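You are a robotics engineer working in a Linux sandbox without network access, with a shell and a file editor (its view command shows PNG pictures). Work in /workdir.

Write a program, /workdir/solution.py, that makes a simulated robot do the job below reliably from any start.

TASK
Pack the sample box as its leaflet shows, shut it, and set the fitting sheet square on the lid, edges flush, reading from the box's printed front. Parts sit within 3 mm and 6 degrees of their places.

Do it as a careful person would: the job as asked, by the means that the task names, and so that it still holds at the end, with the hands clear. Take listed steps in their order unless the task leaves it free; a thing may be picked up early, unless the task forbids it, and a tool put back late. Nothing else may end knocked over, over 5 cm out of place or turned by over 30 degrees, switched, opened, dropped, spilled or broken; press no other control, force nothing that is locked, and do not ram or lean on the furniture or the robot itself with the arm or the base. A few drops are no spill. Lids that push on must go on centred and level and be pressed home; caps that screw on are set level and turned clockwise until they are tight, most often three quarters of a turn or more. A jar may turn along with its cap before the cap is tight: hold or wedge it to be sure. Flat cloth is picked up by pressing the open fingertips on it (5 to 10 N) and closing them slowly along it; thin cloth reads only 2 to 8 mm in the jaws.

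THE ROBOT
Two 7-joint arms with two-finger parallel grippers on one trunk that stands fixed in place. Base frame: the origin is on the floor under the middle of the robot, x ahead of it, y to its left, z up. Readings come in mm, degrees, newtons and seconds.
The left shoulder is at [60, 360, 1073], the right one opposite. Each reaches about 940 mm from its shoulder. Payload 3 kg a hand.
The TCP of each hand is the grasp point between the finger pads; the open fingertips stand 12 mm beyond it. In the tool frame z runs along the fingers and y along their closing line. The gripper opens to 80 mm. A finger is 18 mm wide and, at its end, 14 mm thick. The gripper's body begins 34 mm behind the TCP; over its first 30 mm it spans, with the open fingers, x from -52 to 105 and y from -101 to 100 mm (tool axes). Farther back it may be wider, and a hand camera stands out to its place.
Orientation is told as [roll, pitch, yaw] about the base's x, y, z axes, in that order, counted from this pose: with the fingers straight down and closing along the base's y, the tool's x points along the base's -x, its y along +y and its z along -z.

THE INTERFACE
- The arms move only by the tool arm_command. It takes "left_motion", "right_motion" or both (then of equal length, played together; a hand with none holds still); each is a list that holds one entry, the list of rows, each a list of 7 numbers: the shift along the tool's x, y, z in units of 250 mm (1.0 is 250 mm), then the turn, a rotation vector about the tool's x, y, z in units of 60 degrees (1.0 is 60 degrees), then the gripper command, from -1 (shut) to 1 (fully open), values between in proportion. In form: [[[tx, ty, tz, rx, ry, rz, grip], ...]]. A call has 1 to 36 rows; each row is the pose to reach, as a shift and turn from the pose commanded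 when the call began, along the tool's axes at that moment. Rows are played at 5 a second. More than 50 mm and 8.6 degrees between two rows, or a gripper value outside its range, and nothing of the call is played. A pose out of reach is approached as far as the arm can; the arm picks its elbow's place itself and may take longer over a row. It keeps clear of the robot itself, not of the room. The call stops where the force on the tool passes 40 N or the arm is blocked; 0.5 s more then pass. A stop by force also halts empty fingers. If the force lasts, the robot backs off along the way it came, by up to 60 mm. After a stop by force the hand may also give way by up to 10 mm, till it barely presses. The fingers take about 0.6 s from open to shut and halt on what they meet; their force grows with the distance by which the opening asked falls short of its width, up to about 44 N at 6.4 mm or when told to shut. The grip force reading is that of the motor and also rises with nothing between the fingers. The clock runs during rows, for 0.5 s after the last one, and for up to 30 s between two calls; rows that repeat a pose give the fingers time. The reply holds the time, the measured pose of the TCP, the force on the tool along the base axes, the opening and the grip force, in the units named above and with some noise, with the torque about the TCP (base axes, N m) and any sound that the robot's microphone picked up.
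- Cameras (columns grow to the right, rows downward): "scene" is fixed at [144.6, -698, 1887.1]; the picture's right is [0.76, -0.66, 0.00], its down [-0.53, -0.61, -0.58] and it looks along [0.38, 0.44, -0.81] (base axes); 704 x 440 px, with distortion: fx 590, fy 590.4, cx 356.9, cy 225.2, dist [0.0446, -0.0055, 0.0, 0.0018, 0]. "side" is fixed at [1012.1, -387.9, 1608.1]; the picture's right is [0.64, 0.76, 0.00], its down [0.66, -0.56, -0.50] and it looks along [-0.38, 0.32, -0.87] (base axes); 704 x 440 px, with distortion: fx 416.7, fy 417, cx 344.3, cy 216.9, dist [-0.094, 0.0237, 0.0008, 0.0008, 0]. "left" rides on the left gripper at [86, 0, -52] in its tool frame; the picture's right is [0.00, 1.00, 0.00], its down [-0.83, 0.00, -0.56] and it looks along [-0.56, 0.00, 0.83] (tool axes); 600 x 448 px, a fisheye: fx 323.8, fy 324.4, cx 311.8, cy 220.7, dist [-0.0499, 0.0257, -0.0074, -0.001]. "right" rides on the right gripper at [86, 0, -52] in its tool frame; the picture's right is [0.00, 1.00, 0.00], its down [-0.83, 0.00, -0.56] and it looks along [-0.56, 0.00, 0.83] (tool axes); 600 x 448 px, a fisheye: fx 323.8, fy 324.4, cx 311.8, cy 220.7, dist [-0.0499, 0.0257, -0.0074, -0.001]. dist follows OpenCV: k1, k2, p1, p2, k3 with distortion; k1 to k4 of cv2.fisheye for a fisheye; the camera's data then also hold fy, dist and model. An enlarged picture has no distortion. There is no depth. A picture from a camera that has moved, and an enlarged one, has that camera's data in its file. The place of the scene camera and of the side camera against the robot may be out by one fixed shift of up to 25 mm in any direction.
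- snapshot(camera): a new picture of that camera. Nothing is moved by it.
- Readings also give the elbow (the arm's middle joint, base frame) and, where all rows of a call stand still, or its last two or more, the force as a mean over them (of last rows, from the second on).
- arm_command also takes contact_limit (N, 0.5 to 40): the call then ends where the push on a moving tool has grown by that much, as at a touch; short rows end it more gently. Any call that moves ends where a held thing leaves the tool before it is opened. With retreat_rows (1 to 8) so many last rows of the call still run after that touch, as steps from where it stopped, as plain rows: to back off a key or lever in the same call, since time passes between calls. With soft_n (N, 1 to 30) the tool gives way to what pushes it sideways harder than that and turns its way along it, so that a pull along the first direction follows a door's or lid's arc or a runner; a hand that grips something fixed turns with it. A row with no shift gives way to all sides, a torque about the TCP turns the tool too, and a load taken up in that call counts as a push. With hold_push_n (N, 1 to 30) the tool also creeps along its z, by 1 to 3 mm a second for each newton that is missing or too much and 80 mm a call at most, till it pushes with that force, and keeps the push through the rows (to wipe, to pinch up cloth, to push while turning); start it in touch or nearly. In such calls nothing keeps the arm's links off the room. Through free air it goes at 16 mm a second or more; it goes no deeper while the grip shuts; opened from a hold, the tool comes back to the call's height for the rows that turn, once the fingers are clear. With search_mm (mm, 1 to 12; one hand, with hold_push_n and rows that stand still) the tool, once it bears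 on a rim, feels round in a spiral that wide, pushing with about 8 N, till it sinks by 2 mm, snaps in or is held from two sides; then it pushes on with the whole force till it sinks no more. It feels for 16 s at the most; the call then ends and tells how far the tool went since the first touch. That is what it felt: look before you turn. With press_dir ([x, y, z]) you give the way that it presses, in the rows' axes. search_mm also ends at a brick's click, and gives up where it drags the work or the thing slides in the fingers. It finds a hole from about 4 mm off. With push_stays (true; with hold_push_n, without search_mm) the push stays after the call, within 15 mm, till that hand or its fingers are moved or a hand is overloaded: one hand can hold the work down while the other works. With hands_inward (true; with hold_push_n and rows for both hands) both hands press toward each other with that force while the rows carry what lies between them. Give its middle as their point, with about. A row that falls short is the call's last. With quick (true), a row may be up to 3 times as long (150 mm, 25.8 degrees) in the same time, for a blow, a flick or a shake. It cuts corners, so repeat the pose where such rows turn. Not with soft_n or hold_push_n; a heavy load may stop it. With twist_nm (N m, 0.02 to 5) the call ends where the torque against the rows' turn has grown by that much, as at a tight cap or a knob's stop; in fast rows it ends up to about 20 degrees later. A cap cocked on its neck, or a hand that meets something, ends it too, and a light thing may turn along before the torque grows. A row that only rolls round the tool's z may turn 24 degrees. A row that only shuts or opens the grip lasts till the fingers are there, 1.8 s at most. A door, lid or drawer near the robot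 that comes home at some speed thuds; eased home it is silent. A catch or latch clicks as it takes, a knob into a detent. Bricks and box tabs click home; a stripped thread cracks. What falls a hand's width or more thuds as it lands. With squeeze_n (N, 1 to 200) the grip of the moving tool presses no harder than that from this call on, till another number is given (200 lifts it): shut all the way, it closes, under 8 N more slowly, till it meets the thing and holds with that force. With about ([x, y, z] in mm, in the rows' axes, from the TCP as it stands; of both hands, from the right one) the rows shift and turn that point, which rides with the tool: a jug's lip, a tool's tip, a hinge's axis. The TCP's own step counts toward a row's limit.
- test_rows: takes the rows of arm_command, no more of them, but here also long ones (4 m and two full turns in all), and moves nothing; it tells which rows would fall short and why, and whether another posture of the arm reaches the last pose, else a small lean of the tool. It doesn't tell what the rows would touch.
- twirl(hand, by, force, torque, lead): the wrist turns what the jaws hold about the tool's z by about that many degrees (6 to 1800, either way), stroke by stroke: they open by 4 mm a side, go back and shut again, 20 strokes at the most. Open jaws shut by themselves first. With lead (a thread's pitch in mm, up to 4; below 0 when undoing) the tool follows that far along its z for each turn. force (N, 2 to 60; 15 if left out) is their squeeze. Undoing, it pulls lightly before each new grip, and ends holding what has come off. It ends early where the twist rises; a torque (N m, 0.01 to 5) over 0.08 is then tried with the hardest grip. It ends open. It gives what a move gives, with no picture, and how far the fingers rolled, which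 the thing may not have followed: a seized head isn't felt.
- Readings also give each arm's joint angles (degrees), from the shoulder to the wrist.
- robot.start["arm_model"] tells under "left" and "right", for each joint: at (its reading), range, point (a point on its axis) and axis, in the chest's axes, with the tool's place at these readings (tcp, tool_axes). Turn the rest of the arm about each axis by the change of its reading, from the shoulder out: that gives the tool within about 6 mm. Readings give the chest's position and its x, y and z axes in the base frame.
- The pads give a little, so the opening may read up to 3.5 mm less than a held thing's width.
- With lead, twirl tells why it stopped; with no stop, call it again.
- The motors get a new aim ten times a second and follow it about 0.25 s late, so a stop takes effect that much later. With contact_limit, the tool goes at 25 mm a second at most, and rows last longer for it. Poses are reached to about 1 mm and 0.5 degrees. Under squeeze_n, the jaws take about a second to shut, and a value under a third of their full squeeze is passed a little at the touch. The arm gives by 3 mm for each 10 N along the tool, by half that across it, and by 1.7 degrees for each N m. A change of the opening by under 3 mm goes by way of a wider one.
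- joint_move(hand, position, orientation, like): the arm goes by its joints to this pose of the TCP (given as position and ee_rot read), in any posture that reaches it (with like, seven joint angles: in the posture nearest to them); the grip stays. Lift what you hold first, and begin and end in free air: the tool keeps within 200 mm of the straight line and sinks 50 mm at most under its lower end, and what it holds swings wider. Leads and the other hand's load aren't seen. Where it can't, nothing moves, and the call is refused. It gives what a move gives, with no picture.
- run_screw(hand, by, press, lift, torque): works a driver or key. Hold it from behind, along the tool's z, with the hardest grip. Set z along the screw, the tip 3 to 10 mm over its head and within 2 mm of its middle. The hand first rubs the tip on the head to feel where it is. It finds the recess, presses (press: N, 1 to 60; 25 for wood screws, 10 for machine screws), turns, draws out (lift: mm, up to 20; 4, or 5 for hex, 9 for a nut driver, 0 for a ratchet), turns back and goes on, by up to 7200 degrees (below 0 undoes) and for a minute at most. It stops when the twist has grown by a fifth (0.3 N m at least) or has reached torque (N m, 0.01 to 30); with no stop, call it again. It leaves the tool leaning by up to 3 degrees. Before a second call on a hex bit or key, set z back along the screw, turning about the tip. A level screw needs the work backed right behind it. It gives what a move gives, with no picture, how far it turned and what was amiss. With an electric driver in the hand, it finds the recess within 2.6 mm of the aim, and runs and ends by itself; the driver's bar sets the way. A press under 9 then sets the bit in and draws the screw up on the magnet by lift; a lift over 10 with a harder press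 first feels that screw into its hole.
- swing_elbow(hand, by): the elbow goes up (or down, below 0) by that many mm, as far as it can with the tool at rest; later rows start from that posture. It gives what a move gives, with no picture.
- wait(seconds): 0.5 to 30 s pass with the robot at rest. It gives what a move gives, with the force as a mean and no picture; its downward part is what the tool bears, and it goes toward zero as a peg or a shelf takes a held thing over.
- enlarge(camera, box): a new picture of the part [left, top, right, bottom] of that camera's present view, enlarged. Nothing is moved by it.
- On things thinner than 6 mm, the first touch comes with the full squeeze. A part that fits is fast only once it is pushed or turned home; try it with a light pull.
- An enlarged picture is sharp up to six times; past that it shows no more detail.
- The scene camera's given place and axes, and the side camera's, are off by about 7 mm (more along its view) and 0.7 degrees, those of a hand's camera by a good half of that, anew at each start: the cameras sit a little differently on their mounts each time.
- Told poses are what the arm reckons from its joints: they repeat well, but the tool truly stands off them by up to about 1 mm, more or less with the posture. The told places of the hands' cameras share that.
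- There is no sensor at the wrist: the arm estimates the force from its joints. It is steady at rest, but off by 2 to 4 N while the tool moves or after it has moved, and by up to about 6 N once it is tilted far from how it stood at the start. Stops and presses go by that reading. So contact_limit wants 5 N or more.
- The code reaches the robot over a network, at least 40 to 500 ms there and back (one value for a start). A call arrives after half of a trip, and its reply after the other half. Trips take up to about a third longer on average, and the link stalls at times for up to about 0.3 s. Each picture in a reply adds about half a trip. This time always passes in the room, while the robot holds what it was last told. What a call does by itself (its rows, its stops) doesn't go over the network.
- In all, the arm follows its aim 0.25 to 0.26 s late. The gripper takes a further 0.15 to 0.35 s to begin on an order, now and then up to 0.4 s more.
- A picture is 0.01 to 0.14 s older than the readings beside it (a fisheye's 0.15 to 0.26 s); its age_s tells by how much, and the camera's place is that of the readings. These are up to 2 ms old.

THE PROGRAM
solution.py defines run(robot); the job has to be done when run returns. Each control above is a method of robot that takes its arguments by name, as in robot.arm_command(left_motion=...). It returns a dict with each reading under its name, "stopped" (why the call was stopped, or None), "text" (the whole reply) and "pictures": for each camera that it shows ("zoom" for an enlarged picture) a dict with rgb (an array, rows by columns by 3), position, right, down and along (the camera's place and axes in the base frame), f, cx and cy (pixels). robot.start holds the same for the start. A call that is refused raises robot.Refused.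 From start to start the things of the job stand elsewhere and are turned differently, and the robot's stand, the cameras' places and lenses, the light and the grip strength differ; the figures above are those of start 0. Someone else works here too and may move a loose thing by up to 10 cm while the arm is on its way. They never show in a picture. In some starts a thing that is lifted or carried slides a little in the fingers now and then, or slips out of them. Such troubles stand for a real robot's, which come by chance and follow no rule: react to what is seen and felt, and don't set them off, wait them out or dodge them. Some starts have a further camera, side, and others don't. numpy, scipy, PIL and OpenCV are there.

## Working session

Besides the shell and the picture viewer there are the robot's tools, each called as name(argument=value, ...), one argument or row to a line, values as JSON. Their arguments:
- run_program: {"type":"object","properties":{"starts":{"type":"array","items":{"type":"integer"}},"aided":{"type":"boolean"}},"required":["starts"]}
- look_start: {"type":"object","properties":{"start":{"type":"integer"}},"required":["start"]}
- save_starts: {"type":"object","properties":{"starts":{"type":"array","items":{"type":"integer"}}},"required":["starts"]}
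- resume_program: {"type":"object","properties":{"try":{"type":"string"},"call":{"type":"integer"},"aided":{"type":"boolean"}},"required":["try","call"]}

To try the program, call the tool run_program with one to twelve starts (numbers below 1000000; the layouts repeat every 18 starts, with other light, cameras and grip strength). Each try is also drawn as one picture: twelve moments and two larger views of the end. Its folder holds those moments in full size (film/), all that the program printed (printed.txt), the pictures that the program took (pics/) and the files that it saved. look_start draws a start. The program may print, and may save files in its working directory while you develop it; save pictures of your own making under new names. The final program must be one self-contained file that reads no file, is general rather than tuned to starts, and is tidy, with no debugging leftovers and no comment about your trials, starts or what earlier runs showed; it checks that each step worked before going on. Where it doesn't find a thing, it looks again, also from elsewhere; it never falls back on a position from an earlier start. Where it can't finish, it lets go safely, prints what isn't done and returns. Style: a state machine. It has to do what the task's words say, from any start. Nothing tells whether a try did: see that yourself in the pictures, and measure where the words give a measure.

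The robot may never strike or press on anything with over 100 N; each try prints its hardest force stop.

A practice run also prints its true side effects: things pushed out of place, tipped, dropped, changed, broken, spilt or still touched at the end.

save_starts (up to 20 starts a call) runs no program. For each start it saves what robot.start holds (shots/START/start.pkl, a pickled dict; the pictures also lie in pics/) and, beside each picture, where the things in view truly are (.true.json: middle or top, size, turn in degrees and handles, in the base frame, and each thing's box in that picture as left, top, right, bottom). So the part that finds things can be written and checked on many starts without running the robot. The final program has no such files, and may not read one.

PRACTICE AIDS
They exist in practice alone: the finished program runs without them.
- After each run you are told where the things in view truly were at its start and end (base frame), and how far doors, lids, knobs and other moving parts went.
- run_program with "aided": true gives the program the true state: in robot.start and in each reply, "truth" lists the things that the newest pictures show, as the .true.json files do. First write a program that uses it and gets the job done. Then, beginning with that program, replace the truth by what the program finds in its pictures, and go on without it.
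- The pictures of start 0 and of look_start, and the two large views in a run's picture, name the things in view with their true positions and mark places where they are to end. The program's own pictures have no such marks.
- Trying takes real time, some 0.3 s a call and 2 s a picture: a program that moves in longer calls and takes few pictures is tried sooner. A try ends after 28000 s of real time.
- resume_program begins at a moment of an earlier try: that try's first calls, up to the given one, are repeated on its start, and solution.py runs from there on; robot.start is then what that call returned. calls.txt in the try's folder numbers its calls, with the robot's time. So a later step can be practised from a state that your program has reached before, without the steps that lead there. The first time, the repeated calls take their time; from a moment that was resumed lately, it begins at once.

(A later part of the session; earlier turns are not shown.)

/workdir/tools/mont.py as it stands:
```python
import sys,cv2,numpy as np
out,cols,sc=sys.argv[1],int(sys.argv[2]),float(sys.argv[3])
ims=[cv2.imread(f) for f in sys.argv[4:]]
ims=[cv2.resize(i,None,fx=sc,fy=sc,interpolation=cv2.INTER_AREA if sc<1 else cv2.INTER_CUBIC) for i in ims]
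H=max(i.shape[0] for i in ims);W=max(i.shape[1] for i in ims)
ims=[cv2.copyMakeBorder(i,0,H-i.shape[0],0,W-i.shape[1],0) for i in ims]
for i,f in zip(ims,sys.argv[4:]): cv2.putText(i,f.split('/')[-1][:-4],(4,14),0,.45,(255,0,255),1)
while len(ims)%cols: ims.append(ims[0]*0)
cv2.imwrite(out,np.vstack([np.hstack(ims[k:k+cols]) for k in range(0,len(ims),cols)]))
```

```bash
cd /workdir; cat exp/dbg.py; cat src/50_plan.py
```

```text
import json, time, traceback
_T={}; _N=[0]; _J=[None]
_TN={'rail':'sample rail','small block':'small show block','medium block':'medium show block','large block':'large show block','white pot':'white cap pot','orange pack':'orange seal pack','yellow pot':'yellow grease pot'}
np.set_printoptions(precision=2,suppress=True,linewidth=200)
_LOG=open('log.txt','w'); _print=print; _SAID=[]
def print(*a):
    _print(*a,file=_LOG,flush=True)
    if str(a[0]).startswith(('Stopped','Not done','Done','The ','Traceback')): _SAID.append(' '.join(map(str,a))[:110])
def _f(p): return 'None' if p is None else f'{place_of(p)} {rotvec(p)}'
class _R:
    def __init__(s,r): s.r=r; s.start=r.start; s.Refused=r.Refused; s.n=0; s.t=0
    def __getattr__(s,k):
        def call(**a):
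            try: z=getattr(s.r,k)(**a)
            except s.r.Refused as e: print('  REFUSED',k,e); raise
            s.n+=1; s.t=z.get('time_s',s.t); s.last=z
            for t in z.get('truth') or []: _T[t['name']]=t
            if z.get('stopped'): print(f'  #{s.n} STOP',z['stopped'][8:75])
            if z.get('heard'): print(f'  #{s.n} heard',z['heard'])
            if k=='test_rows' and 'fall short' in z['text']: print(f'  #{s.n} test:',z['text'][:160].replace('\n',' '))
            if k=='arm_command': s.cmd=z
            if k=='swing_elbow': print('   elbow',z[a['hand']+'_joint angles'])
            return z
        return call
def _wrap(cls,name,after):
    f=getattr(cls,name)
    def g(*a,**k):
        r=f(*a,**k); after(r,*a,**k); return r
    setattr(cls,name,g)
def _pic(v,arm):
    j=_J[0]; z=j.robot.last; p=z['pictures'][arm.name]; n=f'v{j.robot.n:03d}'; v.name=n
    cv2.imwrite(n+'.png',p['rgb'][:,:,::-1]); d={k:(x.tolist() if hasattr(x,'tolist') else x) for k,x in p.items() if k!='rgb'}
    sc=j.scene; d.update(tool=arm.pose.tolist(),width=arm.opening,hand=arm.name,truth=z.get('truth'),state=sc.state.tolist(),cover=sc.cover.tolist(),lid=sc.lid,
        part=j.part and j.part.name,hold=None if j.hold is None else j.hold.tolist(),packed={p.name:q.tolist() for p,q in sc.packed.items()},loose={p.name:q.tolist() for p,q in sc.loose.items()},
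        sheet=None if sc.sheet is None else sc.sheet.tolist(),rest=None if sc.rest is None else sc.rest.tolist(),bench={k:x.tolist() for k,x in sc.bench.items()})
    json.dump(d,open(n+'.json','w'))
_wrap(Arm,'picture',_pic)
def _play(r,arm,poses,*a,**k):
    if not r: print(f'  #{_J[0].robot.n} short',arm.name,np.array(gap(arm.pose,poses[-1])),'joints',_J[0].robot.cmd[arm.name+'_joint angles'],'F',_J[0].robot.cmd[arm.name+'_contact_force'],'w',arm.opening)
_wrap(Arm,'play',_play)
_wrap(Scene,'take_in',lambda r,s,v: None if r else print('  ',v.name,'no box'))
def _held(r,s,part,hold,v):
    o='' if r is None or not v.shows_box else 'in box '+_f(inverse(s.box@part.seat())@v.true_tool@r)
    print('  ',v.name,'held w',v.opening,'d',_f(None if r is None else r@inverse(hold)),o)
_wrap(Scene,'fit_held',_held)
_wrap(Scene,'fit_in_box',lambda r,s,p,v: print('  ',v.name,'pocket',r[1],_f(None if r[0] is None else inverse(s.box@p.seat())@r[0])))
_wrap(Scene,'lid_angle',lambda r,s,v: print('  ',v.name,'lid',r and round(r,1),_T.get('sample box lid',{}).get('now','')))
_wrap(Scene,'find_part',lambda r,s,p,vs: print('   find',p.name,r and carry(inverse(s.box),place_of(s.loose[p])).round(),vs[-1].name))
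_wrap(Scene,'fit_sheet',lambda r,s,p,vs,*a: print('  ',vs[-1].name,'sheet',_f(None if r is None else inverse(s.sheet_place)@r)))
_wrap(Arm,'take_posture',lambda r,a,*z: print('   posture',a.name,_J[0].robot.last[a.name+'_joint angles']))
_wrap(Arm,'grip',lambda r,a,w,**k: w or print('   grip',a.opening))
_wrap(Scene,'find_fixture',lambda r,s,f,v: print('   fixtures',len(s.fixtures)))
_wrap(Planner,'parking',lambda r,s,p,h,w: print('   parking',r and _f(inverse(s.scene.box)@r[1]),r and yaw_and_lean(r[0].tool)))
def _state(name):
    f=getattr(Job,name)
    def g(j,*a):
        print(f'#{j.robot.n} t={j.robot.t:.0f} {name}',j.part.name+' '+j.arm.name[0] if j.part and name in('pick','search','set_aside','pack','drag') else '',
              *([round(yaw_and_lean(a[1])[0]),yaw_and_lean(a[1])[1].round(),'jaws',a[0].jaws,'out',a[0].out] if name=='close_on' else []))
        return f(j,*a)
    setattr(Job,name,g)
for _n in 'press_lid inspect drag survey search hold_lid open_lid shut_lid pick close_on set_aside pack withdraw dropped locate_sheet scoop_sheet lay_sheet square_sheet'.split(): _state(_n)
def run(robot):
    j=_J[0]=Job(_R(robot))
    try: j.run()
    except Exception: print(traceback.format_exc())
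    _print(' | '.join(_SAID)); print('calls',j.robot.n,'time',j.robot.t,'cpu',round(time.process_time()))
# ---------------------------------------------------------------- planning

CRUISE = TABLE + 260.0
STAND_OFF = 55.0
PARKING_ZONE = (-195.0, 240.0), (-360.0, 300.0)
RELEASE_SWING = 15.0  # by this much the jaws spring open as they let go
FOREARM = (0, 0), (45, 0), (85, 0), (80, 70), (70, 140), (20, 200), (0, 260)
CAGE_RADIUS, CAGE_OVERLAP, CAGE_PLAY = 108.0, 17.0, 7.0
CAGE_YAW, CAGE_PITCH, CAGE_ROLLS = 115.0, 63.0, (-40.0, 20.0)


def skin(cuboids, spacing, radius=0.0):
    """Spheres, as rows of x, y, z and radius, on the faces of the cuboids."""
    found = []
    for pose, half in cuboids:
        grid = np.stack(np.meshgrid(*(np.linspace(-1, 1, int(2 * size / spacing) + 2) for size in half)), -1).reshape(-1, 3)
        found.append(carry(pose, grid[np.abs(grid).max(1) == 1] * half))
    points = np.concatenate(found)
    return np.c_[points, np.full(len(points), radius)]


@lru_cache(maxsize=None)
def body_spheres():
    tool = np.eye(4)
    camera = [cuboid(tool, (64, 107), (-15, 15), (-75, -32)), cuboid(tool, (22, 64), (-6, 6), (-95, -60))]
    leads = [cuboid(tool, (-15, 15), (-104, 104), (-130, -110)), cuboid(tool, (-25, 25), (-88, 88), (-158, -120))]
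    flange = [[0, 0, -back, radius] for back, radius in ((115, 38), (140, 47), (165, 50), (200, 56), (235, 56))]
    return np.concatenate([skin(palm_cuboids(tool) + camera + leads, 14, 1.5), flange])


@lru_cache(maxsize=None)
def hand_spheres(opening):
    levels = np.arange(TIP, -38, -3.0)
    thickness = np.interp(-levels, (-TIP, 11, 15, 20), (14, 18.6, 21, 27))
    fingers = [[x, side * (opening / 2 + share * thick), z, 0] for z, thick in zip(levels, thickness)
               for side, x, share in product((1, -1), (-9.5, 0, 9.5), np.linspace(0, 1, 7 if z == TIP else 3))
               if x or share == 1 or z == TIP]
    return np.concatenate([fingers, body_spheres()])


def arm_spheres(arm, tool, opening, load=()):
    """Spheres that stand for the hand, what it holds, the wrist and the forearm, which bulges on its inner side."""
    hand = np.concatenate([hand_spheres(round(opening * 2) / 2)] + [skin([solid], 10) for solid in load])
    wrist = arm.wrist(tool)
    inward = unit(arm.shoulder - wrist)
    inner = -arm.side * unit(np.cross(tool[:3, 2], inward))
    rising = unit(inward + [0, 0, 0.5])
    links = [[*(wrist + aside * inner + up * rising), 51.0] for aside, up in FOREARM]
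    return np.concatenate([np.c_[carry(tool, hand[:, :3]), hand[:, 3]], links])


class Room:
    """What an arm must keep clear of."""

    def __init__(self, cuboids, ground=None):
        self.ground = ground
        self.back = np.array([inverse(pose) for pose, _ in cuboids])
        self.halves = np.array([half for _, half in cuboids])

    def distances(self, points):
        local = points @ self.back[:, :3, :3].transpose(0, 2, 1) + self.back[:, None, :3, 3]
        beyond = np.abs(local) - self.halves[:, None]
        distances = (np.linalg.norm(np.maximum(beyond, 0), axis=-1) + np.minimum(beyond.max(-1), 0)).min(0)
        return np.minimum(distances, self.ground.distance(points) - 3) if self.ground else distances

    def clearance(self, spheres):
        return (np.minimum(self.distances(spheres[:, :3]), spheres[:, 2] - TABLE) - spheres[:, 3]).min()


@dataclass
class Grasp:
    """A way to hold a part: the tool's pose, the part's pose in the tool, and the way out from there."""
    tool: np.ndarray
    hold: np.ndarray
    span: float
    jaws: float
    out: np.ndarray

    @property
    def stand_off(self):
        return shift(*STAND_OFF * self.out) @ self.tool


def cage(box, angle):
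    """The left tool's pose with the lid's side edge between its fingers, and an opening that never pinches the lid."""
    lid = box @ lid_frame(angle)
    tool = turn_of(box) @ tool_pose((0, 0, 0), CAGE_YAW, CAGE_PITCH)
    tool = tool @ turn(z=-np.clip(np.degrees(np.arctan2(*lid[:3, 2] @ tool[:3, :2])), *CAGE_ROLLS))
    aslant = np.abs(lid[:3, 2] @ tool[:3, :3])
    opening = (aslant @ [FINGER_WIDTH, 0, CAGE_OVERLAP] + LID_THICKNESS) / aslant[1] + CAGE_PLAY
    point = carry(lid, (CAGE_RADIUS, (BOX_WIDTH - CAGE_OVERLAP) / 2, -LID_THICKNESS / 2))
    return shift(*point) @ tool @ shift(z=CAGE_OVERLAP / 2 - TIP), opening


def closing_frames(part, pose):
    """The lines on which the jaws can close: an upright frame with y along it, the part's pose in that, and its span."""
    if part.round:
        level = np.degrees(np.arctan2(pose[2, 1], pose[2, 0]))
        yaws = range(0, 180, 15) if abs(pose[2, 2]) > cos(8) else [level]
        lines = [(pose @ turn(z=yaw), 1) for yaw in yaws]
    else:
        lines = [(pose, axis) for axis in range(3) if part.size[axis] <= WIDEST_GRASP and abs(pose[2, axis]) < sin(40)]
    for (lying, axis), way in product(lines, (1, -1)):
        frame, across = shift(*place_of(pose)), way * lying[:3, axis]
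        along = unit(np.cross(across, UP))
        frame[:3, :3] = np.transpose([along, across, np.cross(along, across)])
        yield frame, inverse(frame) @ lying @ turn(z=180 * (part.round and way < 0)), part.size[axis]


def stances(part, hold, span):
    """The attitudes in which a held part can be let go on the bench, with the rests that it then tips into, best first."""
    hand, found = hand_spheres(round(min(span + RELEASE_SWING, FULL_OPENING))), []
    for rest in part.rests:
        half = np.abs(rest[:3, :3]) @ part.half
        steepest = min(22, 0.75 * np.degrees(np.arctan2(half[:2].min(), half[2])) - 3)
        spins = (turn(z=yaw) for yaw in range(0, 360, 90 if part.round else 360))
        for spin, slant in product(spins, (0, 8, -8, 14, -14, 20, -20)):
            line = (rest @ spin @ inverse(hold))[:3, 1]
            stance = part.grounded(turn(*slant * line) @ rest @ spin)
            tool = stance @ inverse(hold)
            if abs(slant) <= steepest and tool[2, 2] < -cos(60) and (carry(tool, hand[:, :3])[:, 2] - hand[:, 3]).min() > 2.5:
                found.append((part.turns(rest), len(found), stance, part.grounded(rest @ spin)))
                break
    return [entry[2:] for entry in sorted(found)]


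class Planner:
    """Chooses grasps, places and routes that keep an arm clear of the scene."""

    def __init__(self, scene, arm):
        self.scene, self.arm = scene, arm
        self.verdicts, self.blocked = {}, []

    def room(self, but=(), lid=None):
        """The scene without these parts and with the lid at this angle; while it is ajar, the left hand holds it."""
        scene, lid = self.scene, self.scene.lid if lid is None else lid
        keeper = [cuboid(cage(scene.box, lid)[0], (-70, 115), (-110, 110), (-300, TIP))] * (lid == LID_AJAR)
        return Room(box_cuboids(scene.box) + lid_cuboids(scene.box, lid) + keeper + scene.part_cuboids(but)
                    + scene.sheet_cuboids() + scene.fixtures, scene.ground)

    def shunned(self, tool):
        """Whether the hand has met something unforeseen on its way to about this pose."""
        return any(np.all(np.less(gap(tool, blocked), (20, 12))) for blocked in self.blocked)

    def clearance(self, room, tool, opening, load=()):
        return room.clearance(arm_spheres(self.arm, tool, opening, load))

    def way_out(self, room, tool, jaws, hold, part, margin):
        """A direction in which the hand can come and leave, with and without the part, or None."""
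        if self.clearance(room, tool, jaws) < margin:
            return None
        load = [(hold, part.half - margin - 1)]
        for out in (UP, -tool[:3, 2]):
            poses = [shift(*back * out) @ tool for back in (8, 18, 30, 42, STAND_OFF)]
            if self.arm.reaches(poses[-1]) and all(self.clearance(room, pose, jaws, load) > margin for pose in poses):
                return out
        return None

    def grasp_options(self, part, pose, easy, square):
        """Grasps in reach, the most natural first, as (tool, hold, span). Jaws that do not meet a part squarely turn it."""
        options, tumbled = [], part.turns(pose) > 0
        pitches = (0, 8, -8, 16, -16) + (24, -24, 36, -36, 48, -48) * (tumbled or not easy)
        rolls, skews = (5, -5, 10, -10, 16, -16, 23, -23), (15, -15, 28, -28) * (not part.round)
        slants = [(0, 0)] + ([(roll, 0) for roll in rolls] + [(0, skew) for skew in skews]) * (not square)
        for frame, lying, span in closing_frames(part, pose):
            end, top = (np.min(part.half / np.maximum(np.abs(lying[axis, :3]), 1e-6)) for axis in (0, 2))
            alongs = [0] + [side * far for far in (20, 35, 50) for side in (1, -1) if far < end - 15 and not square]
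            points = [(along, top + TIP - depth) for along in alongs for depth in {part.depth, max(part.depth - 4, 7), 13}]
            points += [(side * min(end - 3, 30), min(top - 3, 30)) for side in (1, -1) if tumbled]
            wind = abs(self.arm.wind(frame @ FINGERS_DOWN))
            for (along, height), pitch, (roll, skew) in product(points, pitches, slants):
                depth = top + TIP - height
                if depth > 0.5 * abs(roll) + 5:
                    cost = abs(pitch) + 3 * abs(roll) + 2 * abs(skew) + abs(along) + abs(depth - part.depth) + wind / 10
                    options.append((cost, len(options), frame, lying, span, (along, 0, height), pitch, roll, skew))
        for _, _, frame, lying, span, point, pitch, roll, skew in sorted(options):
            tool = frame @ tool_pose(point, skew, pitch, roll)
            if self.arm.reaches(tool, 125 if easy else 145):
                yield tool, inverse(tool_pose(point, 0, pitch, roll / 2)) @ lying, span

    def advances(self, part, pose, hold, span):
        """Whether this hold takes an upright part into its pocket, or a tumbled one nearer to upright."""
        turns = part.turns(pose)
        key = part, turns, *np.rint(hold[:3] * [20, 20, 20, 1]).ravel()
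        if key not in self.verdicts:
            self.verdicts[key] = (any(part.turns(rest) < turns for _, rest in stances(part, hold, span)) if turns
                                  else self.packing(part, hold, span) is not None)
        return self.verdicts[key]

    def clear_grasp(self, part, pose, room, option, play, margin):
        """The grasp with this play between the jaws and the part, if it keeps the margin from everything else."""
        tool, hold, span = option
        slant = np.linalg.norm((inverse(tool) @ pose @ inverse(hold))[[0, 2], 1]) * (not part.round) + abs(tool[2, 1]) / 2
        jaws = min(span / np.sqrt(1 - slant ** 2) + 2 * play + 22 * slant, FULL_OPENING)
        out = self.way_out(room, tool, jaws, hold, part, margin)
        if out is not None and Room([(hold, part.half)]).distances(body_spheres()[:, :3]).min() > 4 and not self.shunned(tool):
            return Grasp(tool, hold, span, jaws, out)
        return None

    def grasps(self, part, pose, room, easy=False):
        """The grasps that are clear: first those that advance the job, and roomy ones before tight ones."""
        for advancing in (True,) if easy else (True, False):
            tight = []
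            for option in self.grasp_options(part, pose, easy, advancing):
                grasp = self.clear_grasp(part, pose, room, option, 4.5, 2.0)
                if grasp and (not advancing or self.advances(part, pose, *option[1:])):
                    roomy = self.clear_grasp(part, pose, room, option, 8.0, 5.0)
                    if roomy:
                        yield roomy
                    elif not easy or part.turns(pose):
                        tight.append(grasp)
                    if len(tight) > 60:
                        break
            yield from tight

    def best_grasp(self, part, but=(), lid=None):
        return next(self.grasps(part, self.scene.loose[part], self.room([part, *but], lid)), None)

    def dragging(self, part, lid=None):
        """Where to press the shut fingertips on a part that no grasp gets at, and how to slide it out, or None."""
        scene, pose = self.scene, self.scene.loose[part]
        room, height = self.room([part], lid), np.abs(pose[2, :3]) @ part.half
        alongs = (0, 30, -30, 55, -55) if part.shape == "rail" else (0,)
        pitches = (0, -15, 15) + (-30, 30, -45) * (not part.round)
        presses = [tool_pose(carry(pose, (along, 0, 0)) + UP * height, yaw, pitch) @ shift(9 * np.sign(pitch), 0, -TIP)
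                   for pitch, along, yaw in product(pitches, alongs, range(0, 360, 15))]
        presses = [tool for tool in presses if self.arm.reaches(tool, 125)
                   and all(self.clearance(room, shift(z=up) @ tool, 0) > 4 for up in (0, 25, STAND_OFF))]
        body = skin([(pose, part.half)], 8)[:, :3]
        margin = min(room.distances(body).min() - 1, 6.0)
        for length, way in product((30, 50, 75, 100, 130) if presses else (), range(0, 360, 20)):
            slides = [shift(far * cos(way), far * sin(way)) for far in np.linspace(0, length, 8)]
            if not scene.ground.on_bench(place_of(slides[-1] @ pose)) or any(
                    room.distances(carry(slide, body)).min() < margin for slide in slides):
                continue
            if all(any(self.grasps(part, slide @ pose, room, True)) for slide in slides[-2:]):
                for tool in presses:
                    if all(self.arm.reaches(slide @ tool) and self.clearance(room, slide @ tool, 0) > 4 for slide in slides):
                        return tool, slides[-1]
        return None

    def packing(self, part, hold, span):
        """Where in the box's frame to let the part go: as deep in its pocket as leaves the jaws room to open.

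        The hand leans toward the front where it has to: the rail lies close to the back wall, and a pocket may lie far off.
        """
        scene, depth, rail = self.scene, FOAM_TOP - SEAT, part.shape == "rail"
        earlier = [(scene.box @ other.seat(), other.half) for other in PARTS[:PARTS.index(part)]]
        room = Room(box_cuboids(scene.box) + lid_cuboids(scene.box, LID_OPEN) + earlier + scene.part_cuboids((part, *scene.packed)))
        options = []
        for yaw, lean, sink in product(range(0, 360, 90 if part.round else 180), (10, 12) if rail else (0, 4), (8, 7, 6, 5, 4, 3)):
            pivot = shift(*part.pocket, FOAM_TOP - sink / 2)
            aim = pivot @ turn(y=-lean) @ inverse(pivot) @ part.seat(depth - sink) @ turn(z=yaw)
            tool = scene.box @ aim @ inverse(hold)
            if self.arm.reaches(tool, 135) and tool[2, 2] < -cos(28) and not self.shunned(tool):
                aside = np.linalg.norm((tool @ self.arm.mount)[:2, 3] - scene.box[:2, 3])
                options.append((lean * (1 if rail else 3) - 1.5 * sink + aside / 20, len(options), aim, tool))
        for opening, margin in ((span, 1.0),) if rail else ((span + RELEASE_SWING, 0.5), (span + RELEASE_SWING, -0.8)):
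            for _, _, aim, tool in sorted(options):
                if self.clearance(room, tool, opening) > margin and all(
                        self.clearance(room, shift(z=up) @ tool, span) > 0.5 for up in (0, 10, 20)):
                    return aim
        return None

    def parking(self, part, hold, span):
        """A way to set the part down where it hinders no other and is easy to take up again, and how it will lie; or None."""
        scene, jaws = self.scene, min(span + RELEASE_SWING, FULL_OPENING)
        room, later = self.room([part]), self.room([part], LID_OPEN)
        points = plane(scene.box, *PARKING_ZONE, 0.0, 15.0).reshape(-1, 3)
        points = points[np.argsort(np.linalg.norm(points - place_of(self.arm.pose), axis=1))]
        space = later.distances(points + 10 * UP)
        body = skin([(np.eye(4), part.half)], 12)[:, :3]
        wanted = [self.best_grasp(other) for other in PARTS if other in scene.loose]
        reserved = [arm_spheres(self.arm, grasp.tool, grasp.jaws)[:, :3] for grasp in wanted if grasp]
        here = yaw_of(self.arm.pose)
        for (stance, rest), (free, kept, easy) in product(stances(part, hold, span), (
                (38, reserved, True), (24, reserved, True), (14, reserved, True), (14, reserved[:1], True), (14, [], False))):
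            least = wrap(here - yaw_of(stance @ inverse(hold)))
            for point, yaw in product(points[space > free + 10], sorted(range(-180, 180, 30), key=abs)):
                spot = shift(*point) @ turn(z=least + yaw)
                pose, tool = spot @ rest, spot @ stance @ inverse(hold)
                if not self.arm.reaches(tool, 125) or not scene.ground.on_bench(carry(pose, body)):
                    continue
                if later.distances(carry(pose, body)).min() < free or any(
                        Room([(pose, part.half)]).distances(spheres).min() < 9 for spheres in kept):
                    continue
                out = self.way_out(room, tool, jaws, hold, part, 2.0)
                if out is not None and (not easy or any(self.grasps(part, pose, later, True))) and self.arm.can_follow([tool]):
                    return Grasp(tool, hold, span, jaws, out), pose
        return None

    def route(self, goal, opening, load=()):
        """Stops that lead to the goal: up, across at the lowest height that is clear, and down."""
        arm, room = self.arm, self.room()
        margin = min(12.0, *(self.clearance(room, pose, opening, load) - 1 for pose in (arm.pose, goal)))
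        for height in np.arange(min(arm.pose[2, 3], goal[2, 3]), max(goal[2, 3], CRUISE) + 40, 20):
            stops = [arm.drawn_in(shift(z=height - pose[2, 3]) @ pose, pose) if height > pose[2, 3] else None
                     for pose in (arm.pose, goal)]
            stops = [stop for stop in stops if stop is not None] + [goal]
            if all(self.clearance(room, pose, opening, load) > margin for pose in arm.way(stops, 15.0, 8.0)):
                break
        return stops
```

```bash
cd /workdir; cat runs/027_start5/log.txt | cut -c1-200 | tail -60; echo ------; grep -n "orange" runs/027_start11/log.txt | head -3; tail -60 runs/027_start11/log.txt | cut -c1-220
```

```text
   find orange pack [ -17. -181.   12.] v022
   find yellow pot [ 231. -298.   14.] v022
#22 t=43 pick rail r
   elbow [-21.1, -36.1, 13.1, 147.6, 7.8, 68.0, -13.5]
#27 t=64 close_on  79 [  0. -16.   0.] jaws 36.0 out [-0.05 -0.27  0.96]
   grip 19.8
   v035 no box
   v035 held w 19.8 d [-0.75  0.71  0.27] [ 0.02 -0.21  0.04] 
#35 t=76 set_aside rail r
   parking [ 150. -165.   10.] [ 0.    0.   75.91] (np.float64(78.57252188194798), array([  0.  , -15.79,  -0.  ]))
   v038 no box
   v038 held w 19.8 d [-0.09  0.08  0.07] [ 0.02 -0.04 -0.06] 
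   v043 no box
#43 t=91 pick rail r
#46 t=94 close_on  79 [-0. -8. -0.] jaws 36.0 out [0. 0. 1.]
   grip 19.8
   v054 no box
   v054 held w 19.8 d [ 0.22  0.56 -0.14] [-0.04 -0.66 -0.05] 
#54 t=105 pack rail r
   v056 held w 19.8 d [-0.16 -0.07  0.05] [ 0.01  0.08 -0.08] in box [ 1.22  1.31 48.12] [-9.87  0.17 -0.3 ]
   v059 held w 19.8 d [-0.02 -0.09  0.02] [ 0.02  0.04 -0.03] in box [-0.71  1.95 15.71] [-9.82  0.18  0.25]
   v062 held w 19.8 d [-0.03 -0.03 -0.04] [ 0.02 -0.01  0.  ] in box [0.3  1.4  5.19] [-10.26  -0.07  -0.15]
   v066 pocket True [ 0.01 -0.89  0.01] [ 0.01 -0.1   0.04]
Packed the rail.
#66 t=126 hold_lid 
   v077 no box
   v079 no box
#79 t=161 pick small block r
   v082 no box
#82 t=169 close_on  -1 [ 5. -8.  0.] jaws 56.063632632044936 out [0. 0. 1.]
  #84 STOP in row 7 (right hand): the force on the tool changed by as much as 
  #84 short right [7.15 0.49] joints [9.6, 69.0, 7.0, 57.6, -4.1, 44.6, 14.7] F [0.3, -1.8, -1.1] w 56.0
   v086 no box
   find small block [254.   1.  10.] v086
#86 t=176 open_lid 
   v095 lid 150.1 150.0
#95 t=205 search small block r
   find small block False v098
   find small block False v100
   find small block [252.   5.  10.] v102
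#102 t=220 search small block r
   find small block False v104
   find small block False v106
   find small block [252.   5.  10.] v108
#108 t=236 search small block r
   find small block False v110
   find small block False v112
   find small block [252.   5.  10.] v114
#114 t=252 search small block r
   find small block False v116
   find small block False v118
   find small block [252.   5.  10.] v120
#120 t=267 search small block r
   find small block False v122
   find small block False v124
   find small block [252.   5.  10.] v126
#126 t=283 search small block r
Stopped: could not find the small block where a hand can take it
Not done: pack the small block, pack the medium block, pack the large block, pack the white pot, pack the orange pack, pack the yellow pot, shut the lid, set the sheet on the lid
calls 127 time 291.1 cpu 48
------
10:   find orange pack [  17. -159.   12.] v022
125:#247 t=416 pick orange pack r
131:#259 t=434 pack orange pack r
#235 t=396 pack white pot r
   v237 held w 25.1 d [ 0.14 -0.02 -0.14] [-0.01 -0.21 -0.  ] in box [-0.18  0.26 48.04] [ 0.43 -0.12 89.52]
   v240 held w 25.1 d [ 0.17 -0.   -0.08] [-0.03  0.01 -0.  ] in box [-0.44 -0.2  16.29] [-0.32  0.05 89.9 ]
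   v243 held w 25.1 d [-0.   -0.02 -0.04] [-0.01 -0.12 -0.  ] in box [-0.58  0.25  1.51] [ 0.48 -0.19 89.94]
   v247 pocket True [-0.54  0.05 -0.03] [-0. -0.  0.]
Packed the white pot.
#247 t=416 pick orange pack r
   elbow [-3.1, 32.0, 22.4, 114.3, -20.0, 36.9, -147.4]
#251 t=422 close_on  77 [ 0. -0.  0.] jaws 66.0 out [0. 0. 1.]
   grip 48.4
   v259 no box
   v259 held w 48.4 d [-0.53  0.08  1.78] [ 0.32 -2.02 -0.24] 
#259 t=434 pack orange pack r
   v261 held w 48.4 d [-0.03  0.05 -0.01] [ 0.07  0.29 -0.05] in box [-0.16  0.42 48.54] [   0.04    0.14 -179.95]
   v264 held w 48.4 d [-0.14  0.02  0.07] [ 0.08  0.3  -0.02] in box [-0.11  0.18 16.29] [  -0.03   -1.07 -179.94]
   v267 no box
   v267 held w 48.4 d [-0.11  0.02 -0.09] [ 0.03  0.17 -0.01] 
#268 t=450 withdraw 
   v270 held w 48.4 d [ 0.03 -0.03  0.17] [ 0.1  -0.18 -0.05] in box [-0.36  0.18 64.65] [   0.42    0.17 -179.88]
#270 t=452 pack orange pack r
   v272 held w 48.4 d [ 0.15  0.04 -0.12] [-0.03 -0.07  0.02] in box [ 0.08 -0.01 47.47] [   0.08   -0.2  -179.88]
   v275 held w 48.4 d [-0.03  0.01 -0.05] [0.01 0.16 0.02] in box [-0.54  0.22 15.6 ] [   0.25    0.32 -179.88]
   v278 no box
   v278 held w 48.4 d [-0.09  0.01 -0.04] [0.02 0.19 0.  ] 
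#279 t=464 withdraw 
   v281 held w 48.4 d [-0.01 -0.04  0.19] [ 0.07 -0.2  -0.02] in box [-0.99  0.53 64.03] [  -0.12    0.18 -179.8 ]
#281 t=466 pack orange pack r
   v283 held w 48.4 d [ 0.13  0.01 -0.09] [-0.04 -0.1   0.04] in box [ 0.01  0.2  48.5 ] [  -0.2     0.3  -179.86]
   v286 held w 48.4 d [ 0.05  0.04 -0.12] [ 0.05 -0.03 -0.01] in box [-0.52  0.37 15.44] [  -0.12    0.46 -179.81]
   v289 no box
   v289 held w 48.4 d [-0.13  0.01 -0.  ] [ 0.02  0.29 -0.  ] 
#290 t=478 withdraw 
   v292 held w 48.4 d [ 0.02 -0.05  0.18] [ 0.05 -0.31 -0.03] in box [-0.07 -0.16 64.22] [ -0.68   0.03 179.95]
#292 t=480 pack orange pack r
   v294 held w 48.4 d [ 0.09  0.03 -0.07] [-0.04 -0.01  0.02] in box [-0.15  0.3  48.49] [  0.14  -0.16 179.91]
   v297 held w 48.4 d [-0.08  0.04 -0.  ] [0.04 0.14 0.  ] in box [-0.53 -0.07 15.98] [  0.05   0.08 179.91]
   v300 no box
   v300 held w 48.4 d [-0.09  0.01 -0.06] [ 0.02  0.21 -0.  ] 
#301 t=492 withdraw 
   v303 held w 48.4 d [ 0.05 -0.05  0.15] [ 0.05 -0.3  -0.02] in box [-0.15  0.57 64.32] [ -0.8   -0.   179.94]
#303 t=494 pack orange pack r
   v305 held w 48.4 d [ 0.12  0.01 -0.08] [-0.05 -0.02  0.03] in box [-0.01  0.07 47.47] [  0.34   0.27 179.85]
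   v308 held w 48.4 d [-0.14  0.02  0.05] [0.02 0.33 0.01] in box [ 0.29  0.38 16.  ] [   0.61   -0.12 -179.65]
   v311 no box
   v311 held w 48.4 d [-0.11  0.04 -0.1 ] [ 0.03  0.14 -0.01] 
#312 t=506 withdraw 
   v314 held w 48.4 d [ 0.09 -0.06  0.16] [ 0.07 -0.34 -0.01] in box [-0.62  0.92 64.46] [  0.03  -0.39 179.89]
#314 t=508 pack orange pack r
   v316 held w 48.4 d [ 0.13  0.05 -0.07] [-0.03 -0.11  0.02] in box [ 0.03 -0.41 47.67] [  -0.11    0.56 -179.65]
   v319 held w 48.4 d [-0.14 -0.    0.05] [-0.01  0.35  0.02] in box [-0.08  0.57 15.97] [ -0.46   0.81 179.85]
   v322 no box
   v322 held w 48.4 d [-0.06  0.01 -0.12] [ 0.    0.09 -0.  ] 
#323 t=520 withdraw 
   v325 held w 48.4 d [ 0.08 -0.05  0.15] [ 0.06 -0.28 -0.02] in box [-0.41 -0.56 64.59] [ -0.68  -0.3  179.88]
#325 t=522 pack orange pack r
Stopped: could not get the orange pack into its pocket
  #326 STOP in row 15 (right hand): the force on the tool changed by as much as
  #326 short right [35.68  0.08] joints [5.4, 41.0, 19.4, 107.5, -24.2, 34.6, -138.8] F [-0.5, -0.3, 0.7] w 48.4
Not done: pack the orange pack, pack the yellow pot, shut the lid, set the sheet on the lid
calls 331 time 539.4 cpu 49
```

```bash
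cd /workdir; cat src/40_scene.py
```

```text
# ---------------------------------------------------------------- what is known of the scene

BOX_ZONE = ((350.0, 950.0), (-400.0, 400.0))
WORK_ZONE, SHEET_ZONE = ((-240.0, 420.0), (-500.0, 420.0)), ((-320.0, 440.0), (-340.0, 560.0))
MAP_ZONE, MAP_CELL, MAP_HEIGHTS = ((-260.0, 520.0), (-600.0, 560.0)), 6.0, np.arange(42.0, 330.0, 6.0)
MOUNTS = {"right": slice(0, 6), "left": slice(6, 12)}
CORNERS = np.array([[x, y, z] for x in (-1, 1) for y in (-1, 1) for z in (-1, 1)], float)


def level_step(pose, step):
    """The pose shifted along the base's axes and yawed."""
    return shift(*step[:3]) @ shift(*place_of(pose)) @ turn(z=step[3]) @ turn_of(pose)


def fit_level(views, outline, pose, cover, screens):
    """Lays the outline of a thing that lies level on the pictures; returns its pose and the fit."""
    fit = align(views, outline, lambda view, step: inverse(view.pose) @ level_step(pose, step), cover, screens)
    return level_step(pose, fit.step), fit


class Ground:
    """A map of the bench and of the most that unknown things can rise above it.

    A place is free where some camera has looked through it at bare ground.
    """

    def __init__(self, box):
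        self.frame = box
        self.points = plane(box, *MAP_ZONE, 0.0, MAP_CELL)
        self.heights = np.full(self.points.shape[:2], MAP_HEIGHTS[-1])
        self.bench, self.whole_bench = np.zeros((2, *self.heights.shape), bool)
        self.distances = None
        self.clear(box, (-BOX_DEPTH / 2 - 10, 1.5 * BOX_DEPTH), (-BOX_WIDTH / 2 - 15, BOX_WIDTH / 2 + 15))

    def clear(self, frame, x, y):
        """Marks a stretch on which all that stands is known."""
        local = carry(inverse(frame), self.points)
        self.heights[patch(local[..., 0] - np.mean(x), local[..., 1] - np.mean(y), np.ptp(x) / 2, np.ptp(y) / 2)] = 0

    def carve(self, view, low_things):
        bare = view.bare()
        for pose, half in low_things:
            corners = view.pixels(carry(pose, CORNERS * (half + 4)))
            cv2.fillConvexPoly(bare, cv2.convexHull(corners.astype(np.int32)), 1)
        for height in MAP_HEIGHTS:
            doubted = np.flatnonzero(self.heights > height)
            points = self.points.reshape(-1, 3)[doubted] + [0, 0, height]
            pixels = view.pixels(points)
            hit = view.framed(pixels)
            hit[hit] = bare[tuple(pixels[hit, ::-1].astype(int).T)] > 0
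            hit[hit] = ~screened(view.eye, points[hit], view.blinds)
            self.heights.flat[doubted[hit]] = height if height > MAP_HEIGHTS[0] else 0
        self.bench |= view.sees(self.points) & (view.sample(view.pixels(self.points), view.shows("bench") * bare) > 0.5)
        self.whole_bench = ndimage.binary_closing(self.bench, np.ones((13, 13)))
        self.distances = None

    def cells(self, points):
        local = (carry(inverse(self.frame), points) - [MAP_ZONE[0][0], MAP_ZONE[1][0], 0]) / MAP_CELL
        top = np.array([*self.heights.shape, MAP_HEIGHTS[-1] / MAP_CELL + 10]) - 1
        return tuple(np.moveaxis(np.clip(np.rint(local), 0, top).astype(int), -1, 0))

    def distance(self, points):
        if self.distances is None:
            levels = np.arange(MAP_HEIGHTS[-1] / MAP_CELL + 10) * MAP_CELL
            heights = ndimage.grey_closing(ndimage.grey_opening(self.heights, 3), 9)
            self.distances = ndimage.distance_transform_edt(levels >= heights[..., None], MAP_CELL) - MAP_CELL / 2
        return self.distances[self.cells(points)]

    def on_bench(self, points):
        return self.whole_bench[self.cells(points)[:2]].all()


class Scene:
    """The things of the job, as the hands' cameras have seen them.

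    The box and the errors of both cameras' mounts are estimated together, from every picture
    that shows the box.
    """

    def __init__(self):
        self.state = np.zeros(16)
        self.cover = spread([3.5] * 3, [0.5] * 3, [3.5] * 3, [0.5] * 3, [6, 6, 0.5, 3])
        self.bench = {}
        self.ground = None
        self.lid = LID_OPEN
        self.loose, self.packed = {}, {}
        self.sheet = self.rest = None
        self.fixtures = []

    @property
    def box(self):
        return shift(*self.state[12:15]) @ turn(z=self.state[15])

    @property
    def sheet_place(self):
        """Where the sheet's face belongs: on the lid, with its heading toward the hinge."""
        return self.box @ shift(z=LID_TOP + SHEET_THICKNESS) @ turn(z=-90)

    def part_cuboids(self, but=()):
        poses = {**self.loose, **{part: self.box @ pose for part, pose in self.packed.items()}}
        return [(pose, part.half) for part, pose in poses.items() if part not in but]

    def sheet_cuboids(self):
        """The sheet, and the rest that it lay on."""
        x, y = SHEET_LENGTH / 2, SHEET_WIDTH / 2
        sheet = [] if self.sheet is None else [cuboid(self.sheet, (-x, x), (-y, y), (-SHEET_THICKNESS, 0))]
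        return sheet + ([] if self.rest is None else [(self.rest, np.array(REST_SIZE) / 2 + [4, 8, 0])])

    def screens(self, but=()):
        """What may hide a part from a camera."""
        return (box_cuboids(self.box, 0.7) + lid_cuboids(self.box, self.lid) + self.part_cuboids(but)
                + self.sheet_cuboids() + self.fixtures)

    def find_fixture(self, fixture, views):
        (score, top), = search(views, fixture.pattern, fixture.radius, self.box, fixture.zone, fixture.height,
                               range(-30, 31, 3), self.screens(), cell=4.0, count=1)
        pose, fit = fit_level(views, fixture.outline, top @ shift(z=-fixture.height), spread(6, 6, 0.3, 2), self.screens())
        if score > 0.4 and fit.share > 0.4:
            self.fixtures += fixture.cuboids(pose)
            self.ground.clear(pose, *fixture.surroundings)

    def map_ground(self, view):
        self.ground.carve(view, [cuboid(self.box, (-BOX_DEPTH / 2, BOX_DEPTH / 2), (-BOX_WIDTH / 2, BOX_WIDTH / 2), (0, BOX_HEIGHT))]
                          + self.part_cuboids() + self.sheet_cuboids())

    # The box and its lid

    def doubt_box(self, push):
        self.cover = self.cover + spread([0] * 12, push, push, 0, push / 3)

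    def take_in(self, view):
        """Places a new picture and balances its colours; tells whether it shows the box."""
        view.mount = view.mount @ nudge(self.state[MOUNTS[view.hand]])
        view.pose = view.tool @ view.mount
        view.balance(self.bench.get(view.hand, np.median(view.rgb, (0, 1))))
        there = self.ground is not None and self.follow_box(view)
        if not there and not self.find_box(view):
            return False
        points = plane(self.box, (-100, 250), (-300, 170), 0.0, 8.0)
        points = points[view.sees(points, box_cuboids(self.box, -8) + self.screens())]
        if len(points) > 400:
            self.bench[view.hand] = np.median(view.sample(view.pixels(points)[None])[0], 0)
            view.balance(self.bench[view.hand])
        return True

    def follow_box(self, view):
        """Lays the box's edges on the picture, allowing for a push that it may have had."""
        def camera(step):
            return view.told @ nudge((self.state + step[:16])[MOUNTS[view.hand]]) @ nudge(step[16:])

        def relative(_, step):
            state = self.state + step[:16]
            return inverse(camera(step)) @ shift(*state[12:15]) @ turn(z=state[15])

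        def outline(eye):
            return box_outline(eye, [part for part in PARTS if part not in self.packed]) if self.lid else shut_box_outline(eye)

        def fit_within(drift):
            cover = block_diag(self.cover + spread([0] * 12, drift, drift, 0, drift / 2), spread([0.4] * 3, [0.06] * 3))
            return align([view], outline, relative, cover, screens)

        screens = self.screens()[1:] if self.lid else [(pose, half + [2.5, 2.5, 0]) for pose, half in self.sheet_cuboids()]
        known = self.cover[12, 12] < 4
        still, pushed = fit_within(0.15), fit_within(4.0)
        fit = pushed if pushed.merit > still.merit + 3 else still
        if fit.matched < 40 or fit.share < (0.55 if known and fit is still else 0.7):
            return False
        view.pose = camera(fit.step)
        self.state, self.cover = self.state + fit.step[:16], fit.cover[:16, :16]
        view.mount = inverse(view.tool) @ view.told @ nudge(self.state[MOUNTS[view.hand]])
        return True

    def find_box(self, view):
        before = self.state, self.cover
        pattern, z = (box_pattern, FOAM_TOP) if self.lid else (plain_pattern("teal", BOX_DEPTH / 2, BOX_WIDTH / 2), LID_TOP)
        for score, pose in search([view], pattern, 160, shift(z=TABLE), BOX_ZONE, z, range(-60, 61, 4), cell=4.0):
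            self.state = np.r_[self.state[:12], pose[:2, 3], TABLE, heading(pose)]
            self.cover = block_diag(self.cover[:12, :12], spread([6, 6, 0.5, 3]))
            if score > 0.3 and self.follow_box(view):
                self.ground = self.ground or Ground(self.box)
                return True
            self.state, self.cover = before
        return False

    def lid_angle(self, view):
        """The angle at which the lid covers the most of its colour in the picture, refined on its edges, or None."""
        face = plane(np.eye(4), (2, BOX_DEPTH), (2 - BOX_WIDTH / 2, BOX_WIDTH / 2), -LID_THICKNESS / 2, 4.0).reshape(-1, 3)
        teal = 2 * view.shows("teal") - 1

        def covered(angle):
            lid = self.box @ lid_frame(angle)
            points = carry(lid, face)
            rays = view.eye - points
            areas = 16.0 * view.sees(points) * np.abs(rays @ lid[:3, 2]) / np.linalg.norm(rays, axis=1) ** 3
            return view.sample(view.pixels(points)[None], teal)[0] @ areas

        guess = max(np.arange(0.0, LID_OPEN + 1, 2.0), key=covered)
        if abs(unit(carry(inverse(self.box @ lid_frame(guess)), view.eye))[2]) < sin(12):
            return None
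        fit = align([view], lid_outline, lambda _, step: inverse(view.pose) @ self.box @ lid_frame(guess + step[0]), spread(1.5))
        return guess + fit.step[0] if covered(guess) > 0.025 else None

    # The parts

    def fit_part(self, part, pose, views, doubt=2.5):
        """The part's pose on the bench near this one, or None where the pictures do not bear it out."""
        screens = self.screens([part])
        cover = spread(doubt, doubt, 0.4, 0.01 if part.round else 60 * doubt / part.size[0] + 1)
        pose, fit = fit_level(views, part.outline, pose, cover, screens)
        painted = part.painted()
        coloured = min(max(view.share(part.colour, carry(pose, painted[painted[:, 0] * end > 0]), screens) for view in views)
                       for end in (1, -1))
        drilled = part.shape != "rail" or max(view.ink(carry(pose, part.spots()), screens) for view in views) > 0.1
        return pose if fit.matched > 20 and fit.share > 0.55 and coloured > 0.35 and drilled else None

    def find_part(self, part, views):
        yaws = [0] if part.round else np.arange(0, 180, 300 / part.size[0] + 2)
        screens = box_cuboids(self.box) + lid_cuboids(self.box, self.lid) + self.fixtures
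        for score, top in search(views, part.pattern, part.half[0] + 16, self.box, WORK_ZONE, part.size[2], yaws, screens):
            pose = self.fit_part(part, top @ shift(z=-part.half[2]), views) if score > 0.25 else None
            if pose is not None:
                self.loose[part] = pose
                return True
        return False

    def review(self, view):
        """Checks on the loose parts that lie in plain view; one that has gone is looked for, or else forgotten."""
        for part, pose in list(self.loose.items()):
            top = carry(pose, part.painted())
            if np.linalg.norm(place_of(pose) - view.eye) < 330 and view.sees(top, self.screens([part])).mean() > 0.7:
                self.loose[part] = self.fit_part(part, pose, [view])
                if self.loose[part] is None:
                    del self.loose[part]
                    self.find_part(part, [view])

    def fit_held(self, part, hold, view):
        """The part's pose in the tool, which may have slid or twisted between the pads, or None."""
        def relative(_, step):
            return inverse(view.mount) @ nudge(step) @ hold

        best = None
        for doubts in ((1.0, 0.3, 0.3, 0.3, 0.6, 0.3), (4.0, 0.3, 2.5, 0.3, 5.0, 0.3), (4.0, 0.8, 3.0, 4.0, 12.0, 2.0)):
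            fit = align([view], part.outline, relative, spread(doubts), box_cuboids(self.box, 0.7))
            if fit.matched > 20 and fit.share > 0.5 and (best is None or fit.score > 1.1 * best.score):
                best = fit
        return best and nudge(best.step) @ hold

    def fit_in_box(self, part, view):
        """The pose of a part that was let go in its pocket, or None, and whether it lies flat on the floor of it."""
        seat = self.box @ part.seat()
        yaw = 0.01 if part.round else 1.0

        def relative(_, step):
            return inverse(view.pose) @ seat @ nudge(step)

        flat, free = (align([view], part.outline, relative, cover, self.screens([part]))
                      for cover in (spread(1.3, 1.3, 0.2, 0.2, 0.2, yaw), spread(2.5, 2.5, 4.0, 6.0, 6.0, 2 * yaw)))
        level = flat.score > 0.8 * free.score or free.step[2] < 3 and np.linalg.norm(free.step[3:5]) < 3.5
        seated = level and flat.share > 0.5 and np.linalg.norm(flat.step[:2]) < 2.7
        fit = flat if seated else free
        return seat @ nudge(fit.step) if fit.share > 0.5 else None, seated

    # The sheet

    def fit_sheet(self, pose, views, doubt):
        screens = lid_cuboids(self.box, self.lid) + box_cuboids(self.box, 0.7)
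        pose, fit = fit_level(views, sheet_outline, pose, spread(doubt, doubt, 0.4, doubt / 2), screens)
        return pose if fit.matched > 40 and fit.share > 0.7 else None

    def find_sheet(self, views, height):
        """Finds the sheet lying level at this height, with y toward its heading, which is its darkest margin."""
        screens = lid_cuboids(self.box, self.lid) + box_cuboids(self.box, 0.7)
        for score, pose in search(views, plain_pattern("white", SHEET_LENGTH / 2, SHEET_WIDTH / 2), 152, self.box,
                                  SHEET_ZONE, height, range(0, 180, 4), screens, cell=4.0):
            pose = self.fit_sheet(pose, views, 4.0) if score > 0.25 else None
            if pose is not None:
                margin = plane(np.eye(4), (-95, 95), (48, 68), 0.0, 1.0).reshape(-1, 3)
                self.sheet = max((pose, pose @ turn(z=180)), key=lambda way: max(
                    view.ink(carry(way, margin), screens) for view in views))
                return True
        return False
```

```bash
cd /workdir; rm -f /tmp/a.png; python3 tools/mont.py /tmp/a.png 3 0.8 runs/027_start11/v264.png runs/027_start11/v267.png runs/027_start11/v278.png runs/027_start5/v079.png runs/027_start5/v082.png runs/027_start5/v086.png; sed -n 1,12p runs/027_start5/log.txt; cat tools/rv.py
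```

```text
#0 t=0 survey 
   fixtures 3
   fixtures 4
   v022 sheet [-221.23   32.21  -25.23] [ -0.    -0.   -97.99]
   find rail [ 144. -156.   10.] v022
   find small block [238. -59.  10.] v022
   find medium block [  53. -193.   12.] v022
   find large block [ -84. -285.   13.] v022
   find white pot [ -91. -211.   13.] v022
   find orange pack [ -17. -181.   12.] v022
   find yellow pot [ 231. -298.   14.] v022
#22 t=43 pick rail r
import sys; sys.path.insert(0,'/workdir/tools')
from ds import *
import pickle,os
np.set_printoptions(precision=2,suppress=True,linewidth=200)
class RB: pass
PN={p.name:p for p in PARTS}
def rundir(n,s=None): return sorted(glob.glob(f'/workdir/runs/{int(n):03d}_start{"*" if s is None else s}'))[0]
def meta(d,n): return json.load(open(f'{d}/{n}.json'))
def names(d): return sorted(os.path.basename(f)[:-5] for f in glob.glob(d+'/v[0-9]*.json'))
def job(d):
    s=int(d.split('start')[1])%18; rb=RB(); rb.start=pickle.load(open(f'/workdir/shots/{s}/start.pkl','rb')); return Job(rb)
def survey(d):
    j=job(d); sc=j.scene; views=[]
    for n in names(d):
        if meta(d,n)['loose']: break
        v=loadview(f'{d}/{n}'); v.name=n; v.shows_box=sc.take_in(v); views.append(v)
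    for F in FIXTURES: sc.find_fixture(F,views)
    j.find_sheet([v for v in views if v.hand=='left']); j.take_stock(views)
    return j,views
def restore(j,d,n):
    m=meta(d,n); sc=j.scene; sc.state=np.array(m['state']); sc.cover=np.array(m['cover']); sc.lid=m['lid']
    sc.packed={PN[k]:np.array(x) for k,x in m['packed'].items()}; sc.loose={PN[k]:np.array(x) for k,x in m['loose'].items()}
    sc.sheet=m['sheet'] and np.array(m['sheet']); sc.rest=m['rest'] and np.array(m['rest']); sc.bench={k:np.array(x) for k,x in m['bench'].items()}
    j.part=m['part'] and PN[m['part']]; j.hold=m['hold'] and np.array(m['hold'])
    if sc.ground is None: sc.ground=Ground(sc.box)
    v=loadview(f'{d}/{n}'); v.name=n; (j.right if v.hand=='right' else j.left).pose=v.tool
    return v,m
def hmap(j,things=(),k=3):
    g=j.scene.ground; g.distance(np.zeros(3)); H=(g.distances<0).sum(2)*6
    im=cv2.applyColorMap(np.uint8(np.clip(H*1.5,0,255)),cv2.COLORMAP_JET); im[(H==0)&g.bench]=(120,150,170); im=cv2.resize(im,None,fx=k,fy=k,interpolation=0)
    for t in things:
        if 'size' in t:
            c=carry(inverse(g.frame)@shift(*t['centre'])@turn(z=t['yaw']),np.array([[1,1,0],[1,-1,0],[-1,-1,0],[-1,1,0]])*t['size']/2)
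            cv2.polylines(im,[np.int32((c[:,1::-1]-[MAP_ZONE[1][0],MAP_ZONE[0][0]])/6*k+k/2)],True,(255,255,255))
    return np.ascontiguousarray(im[::-1,::-1]),H
```

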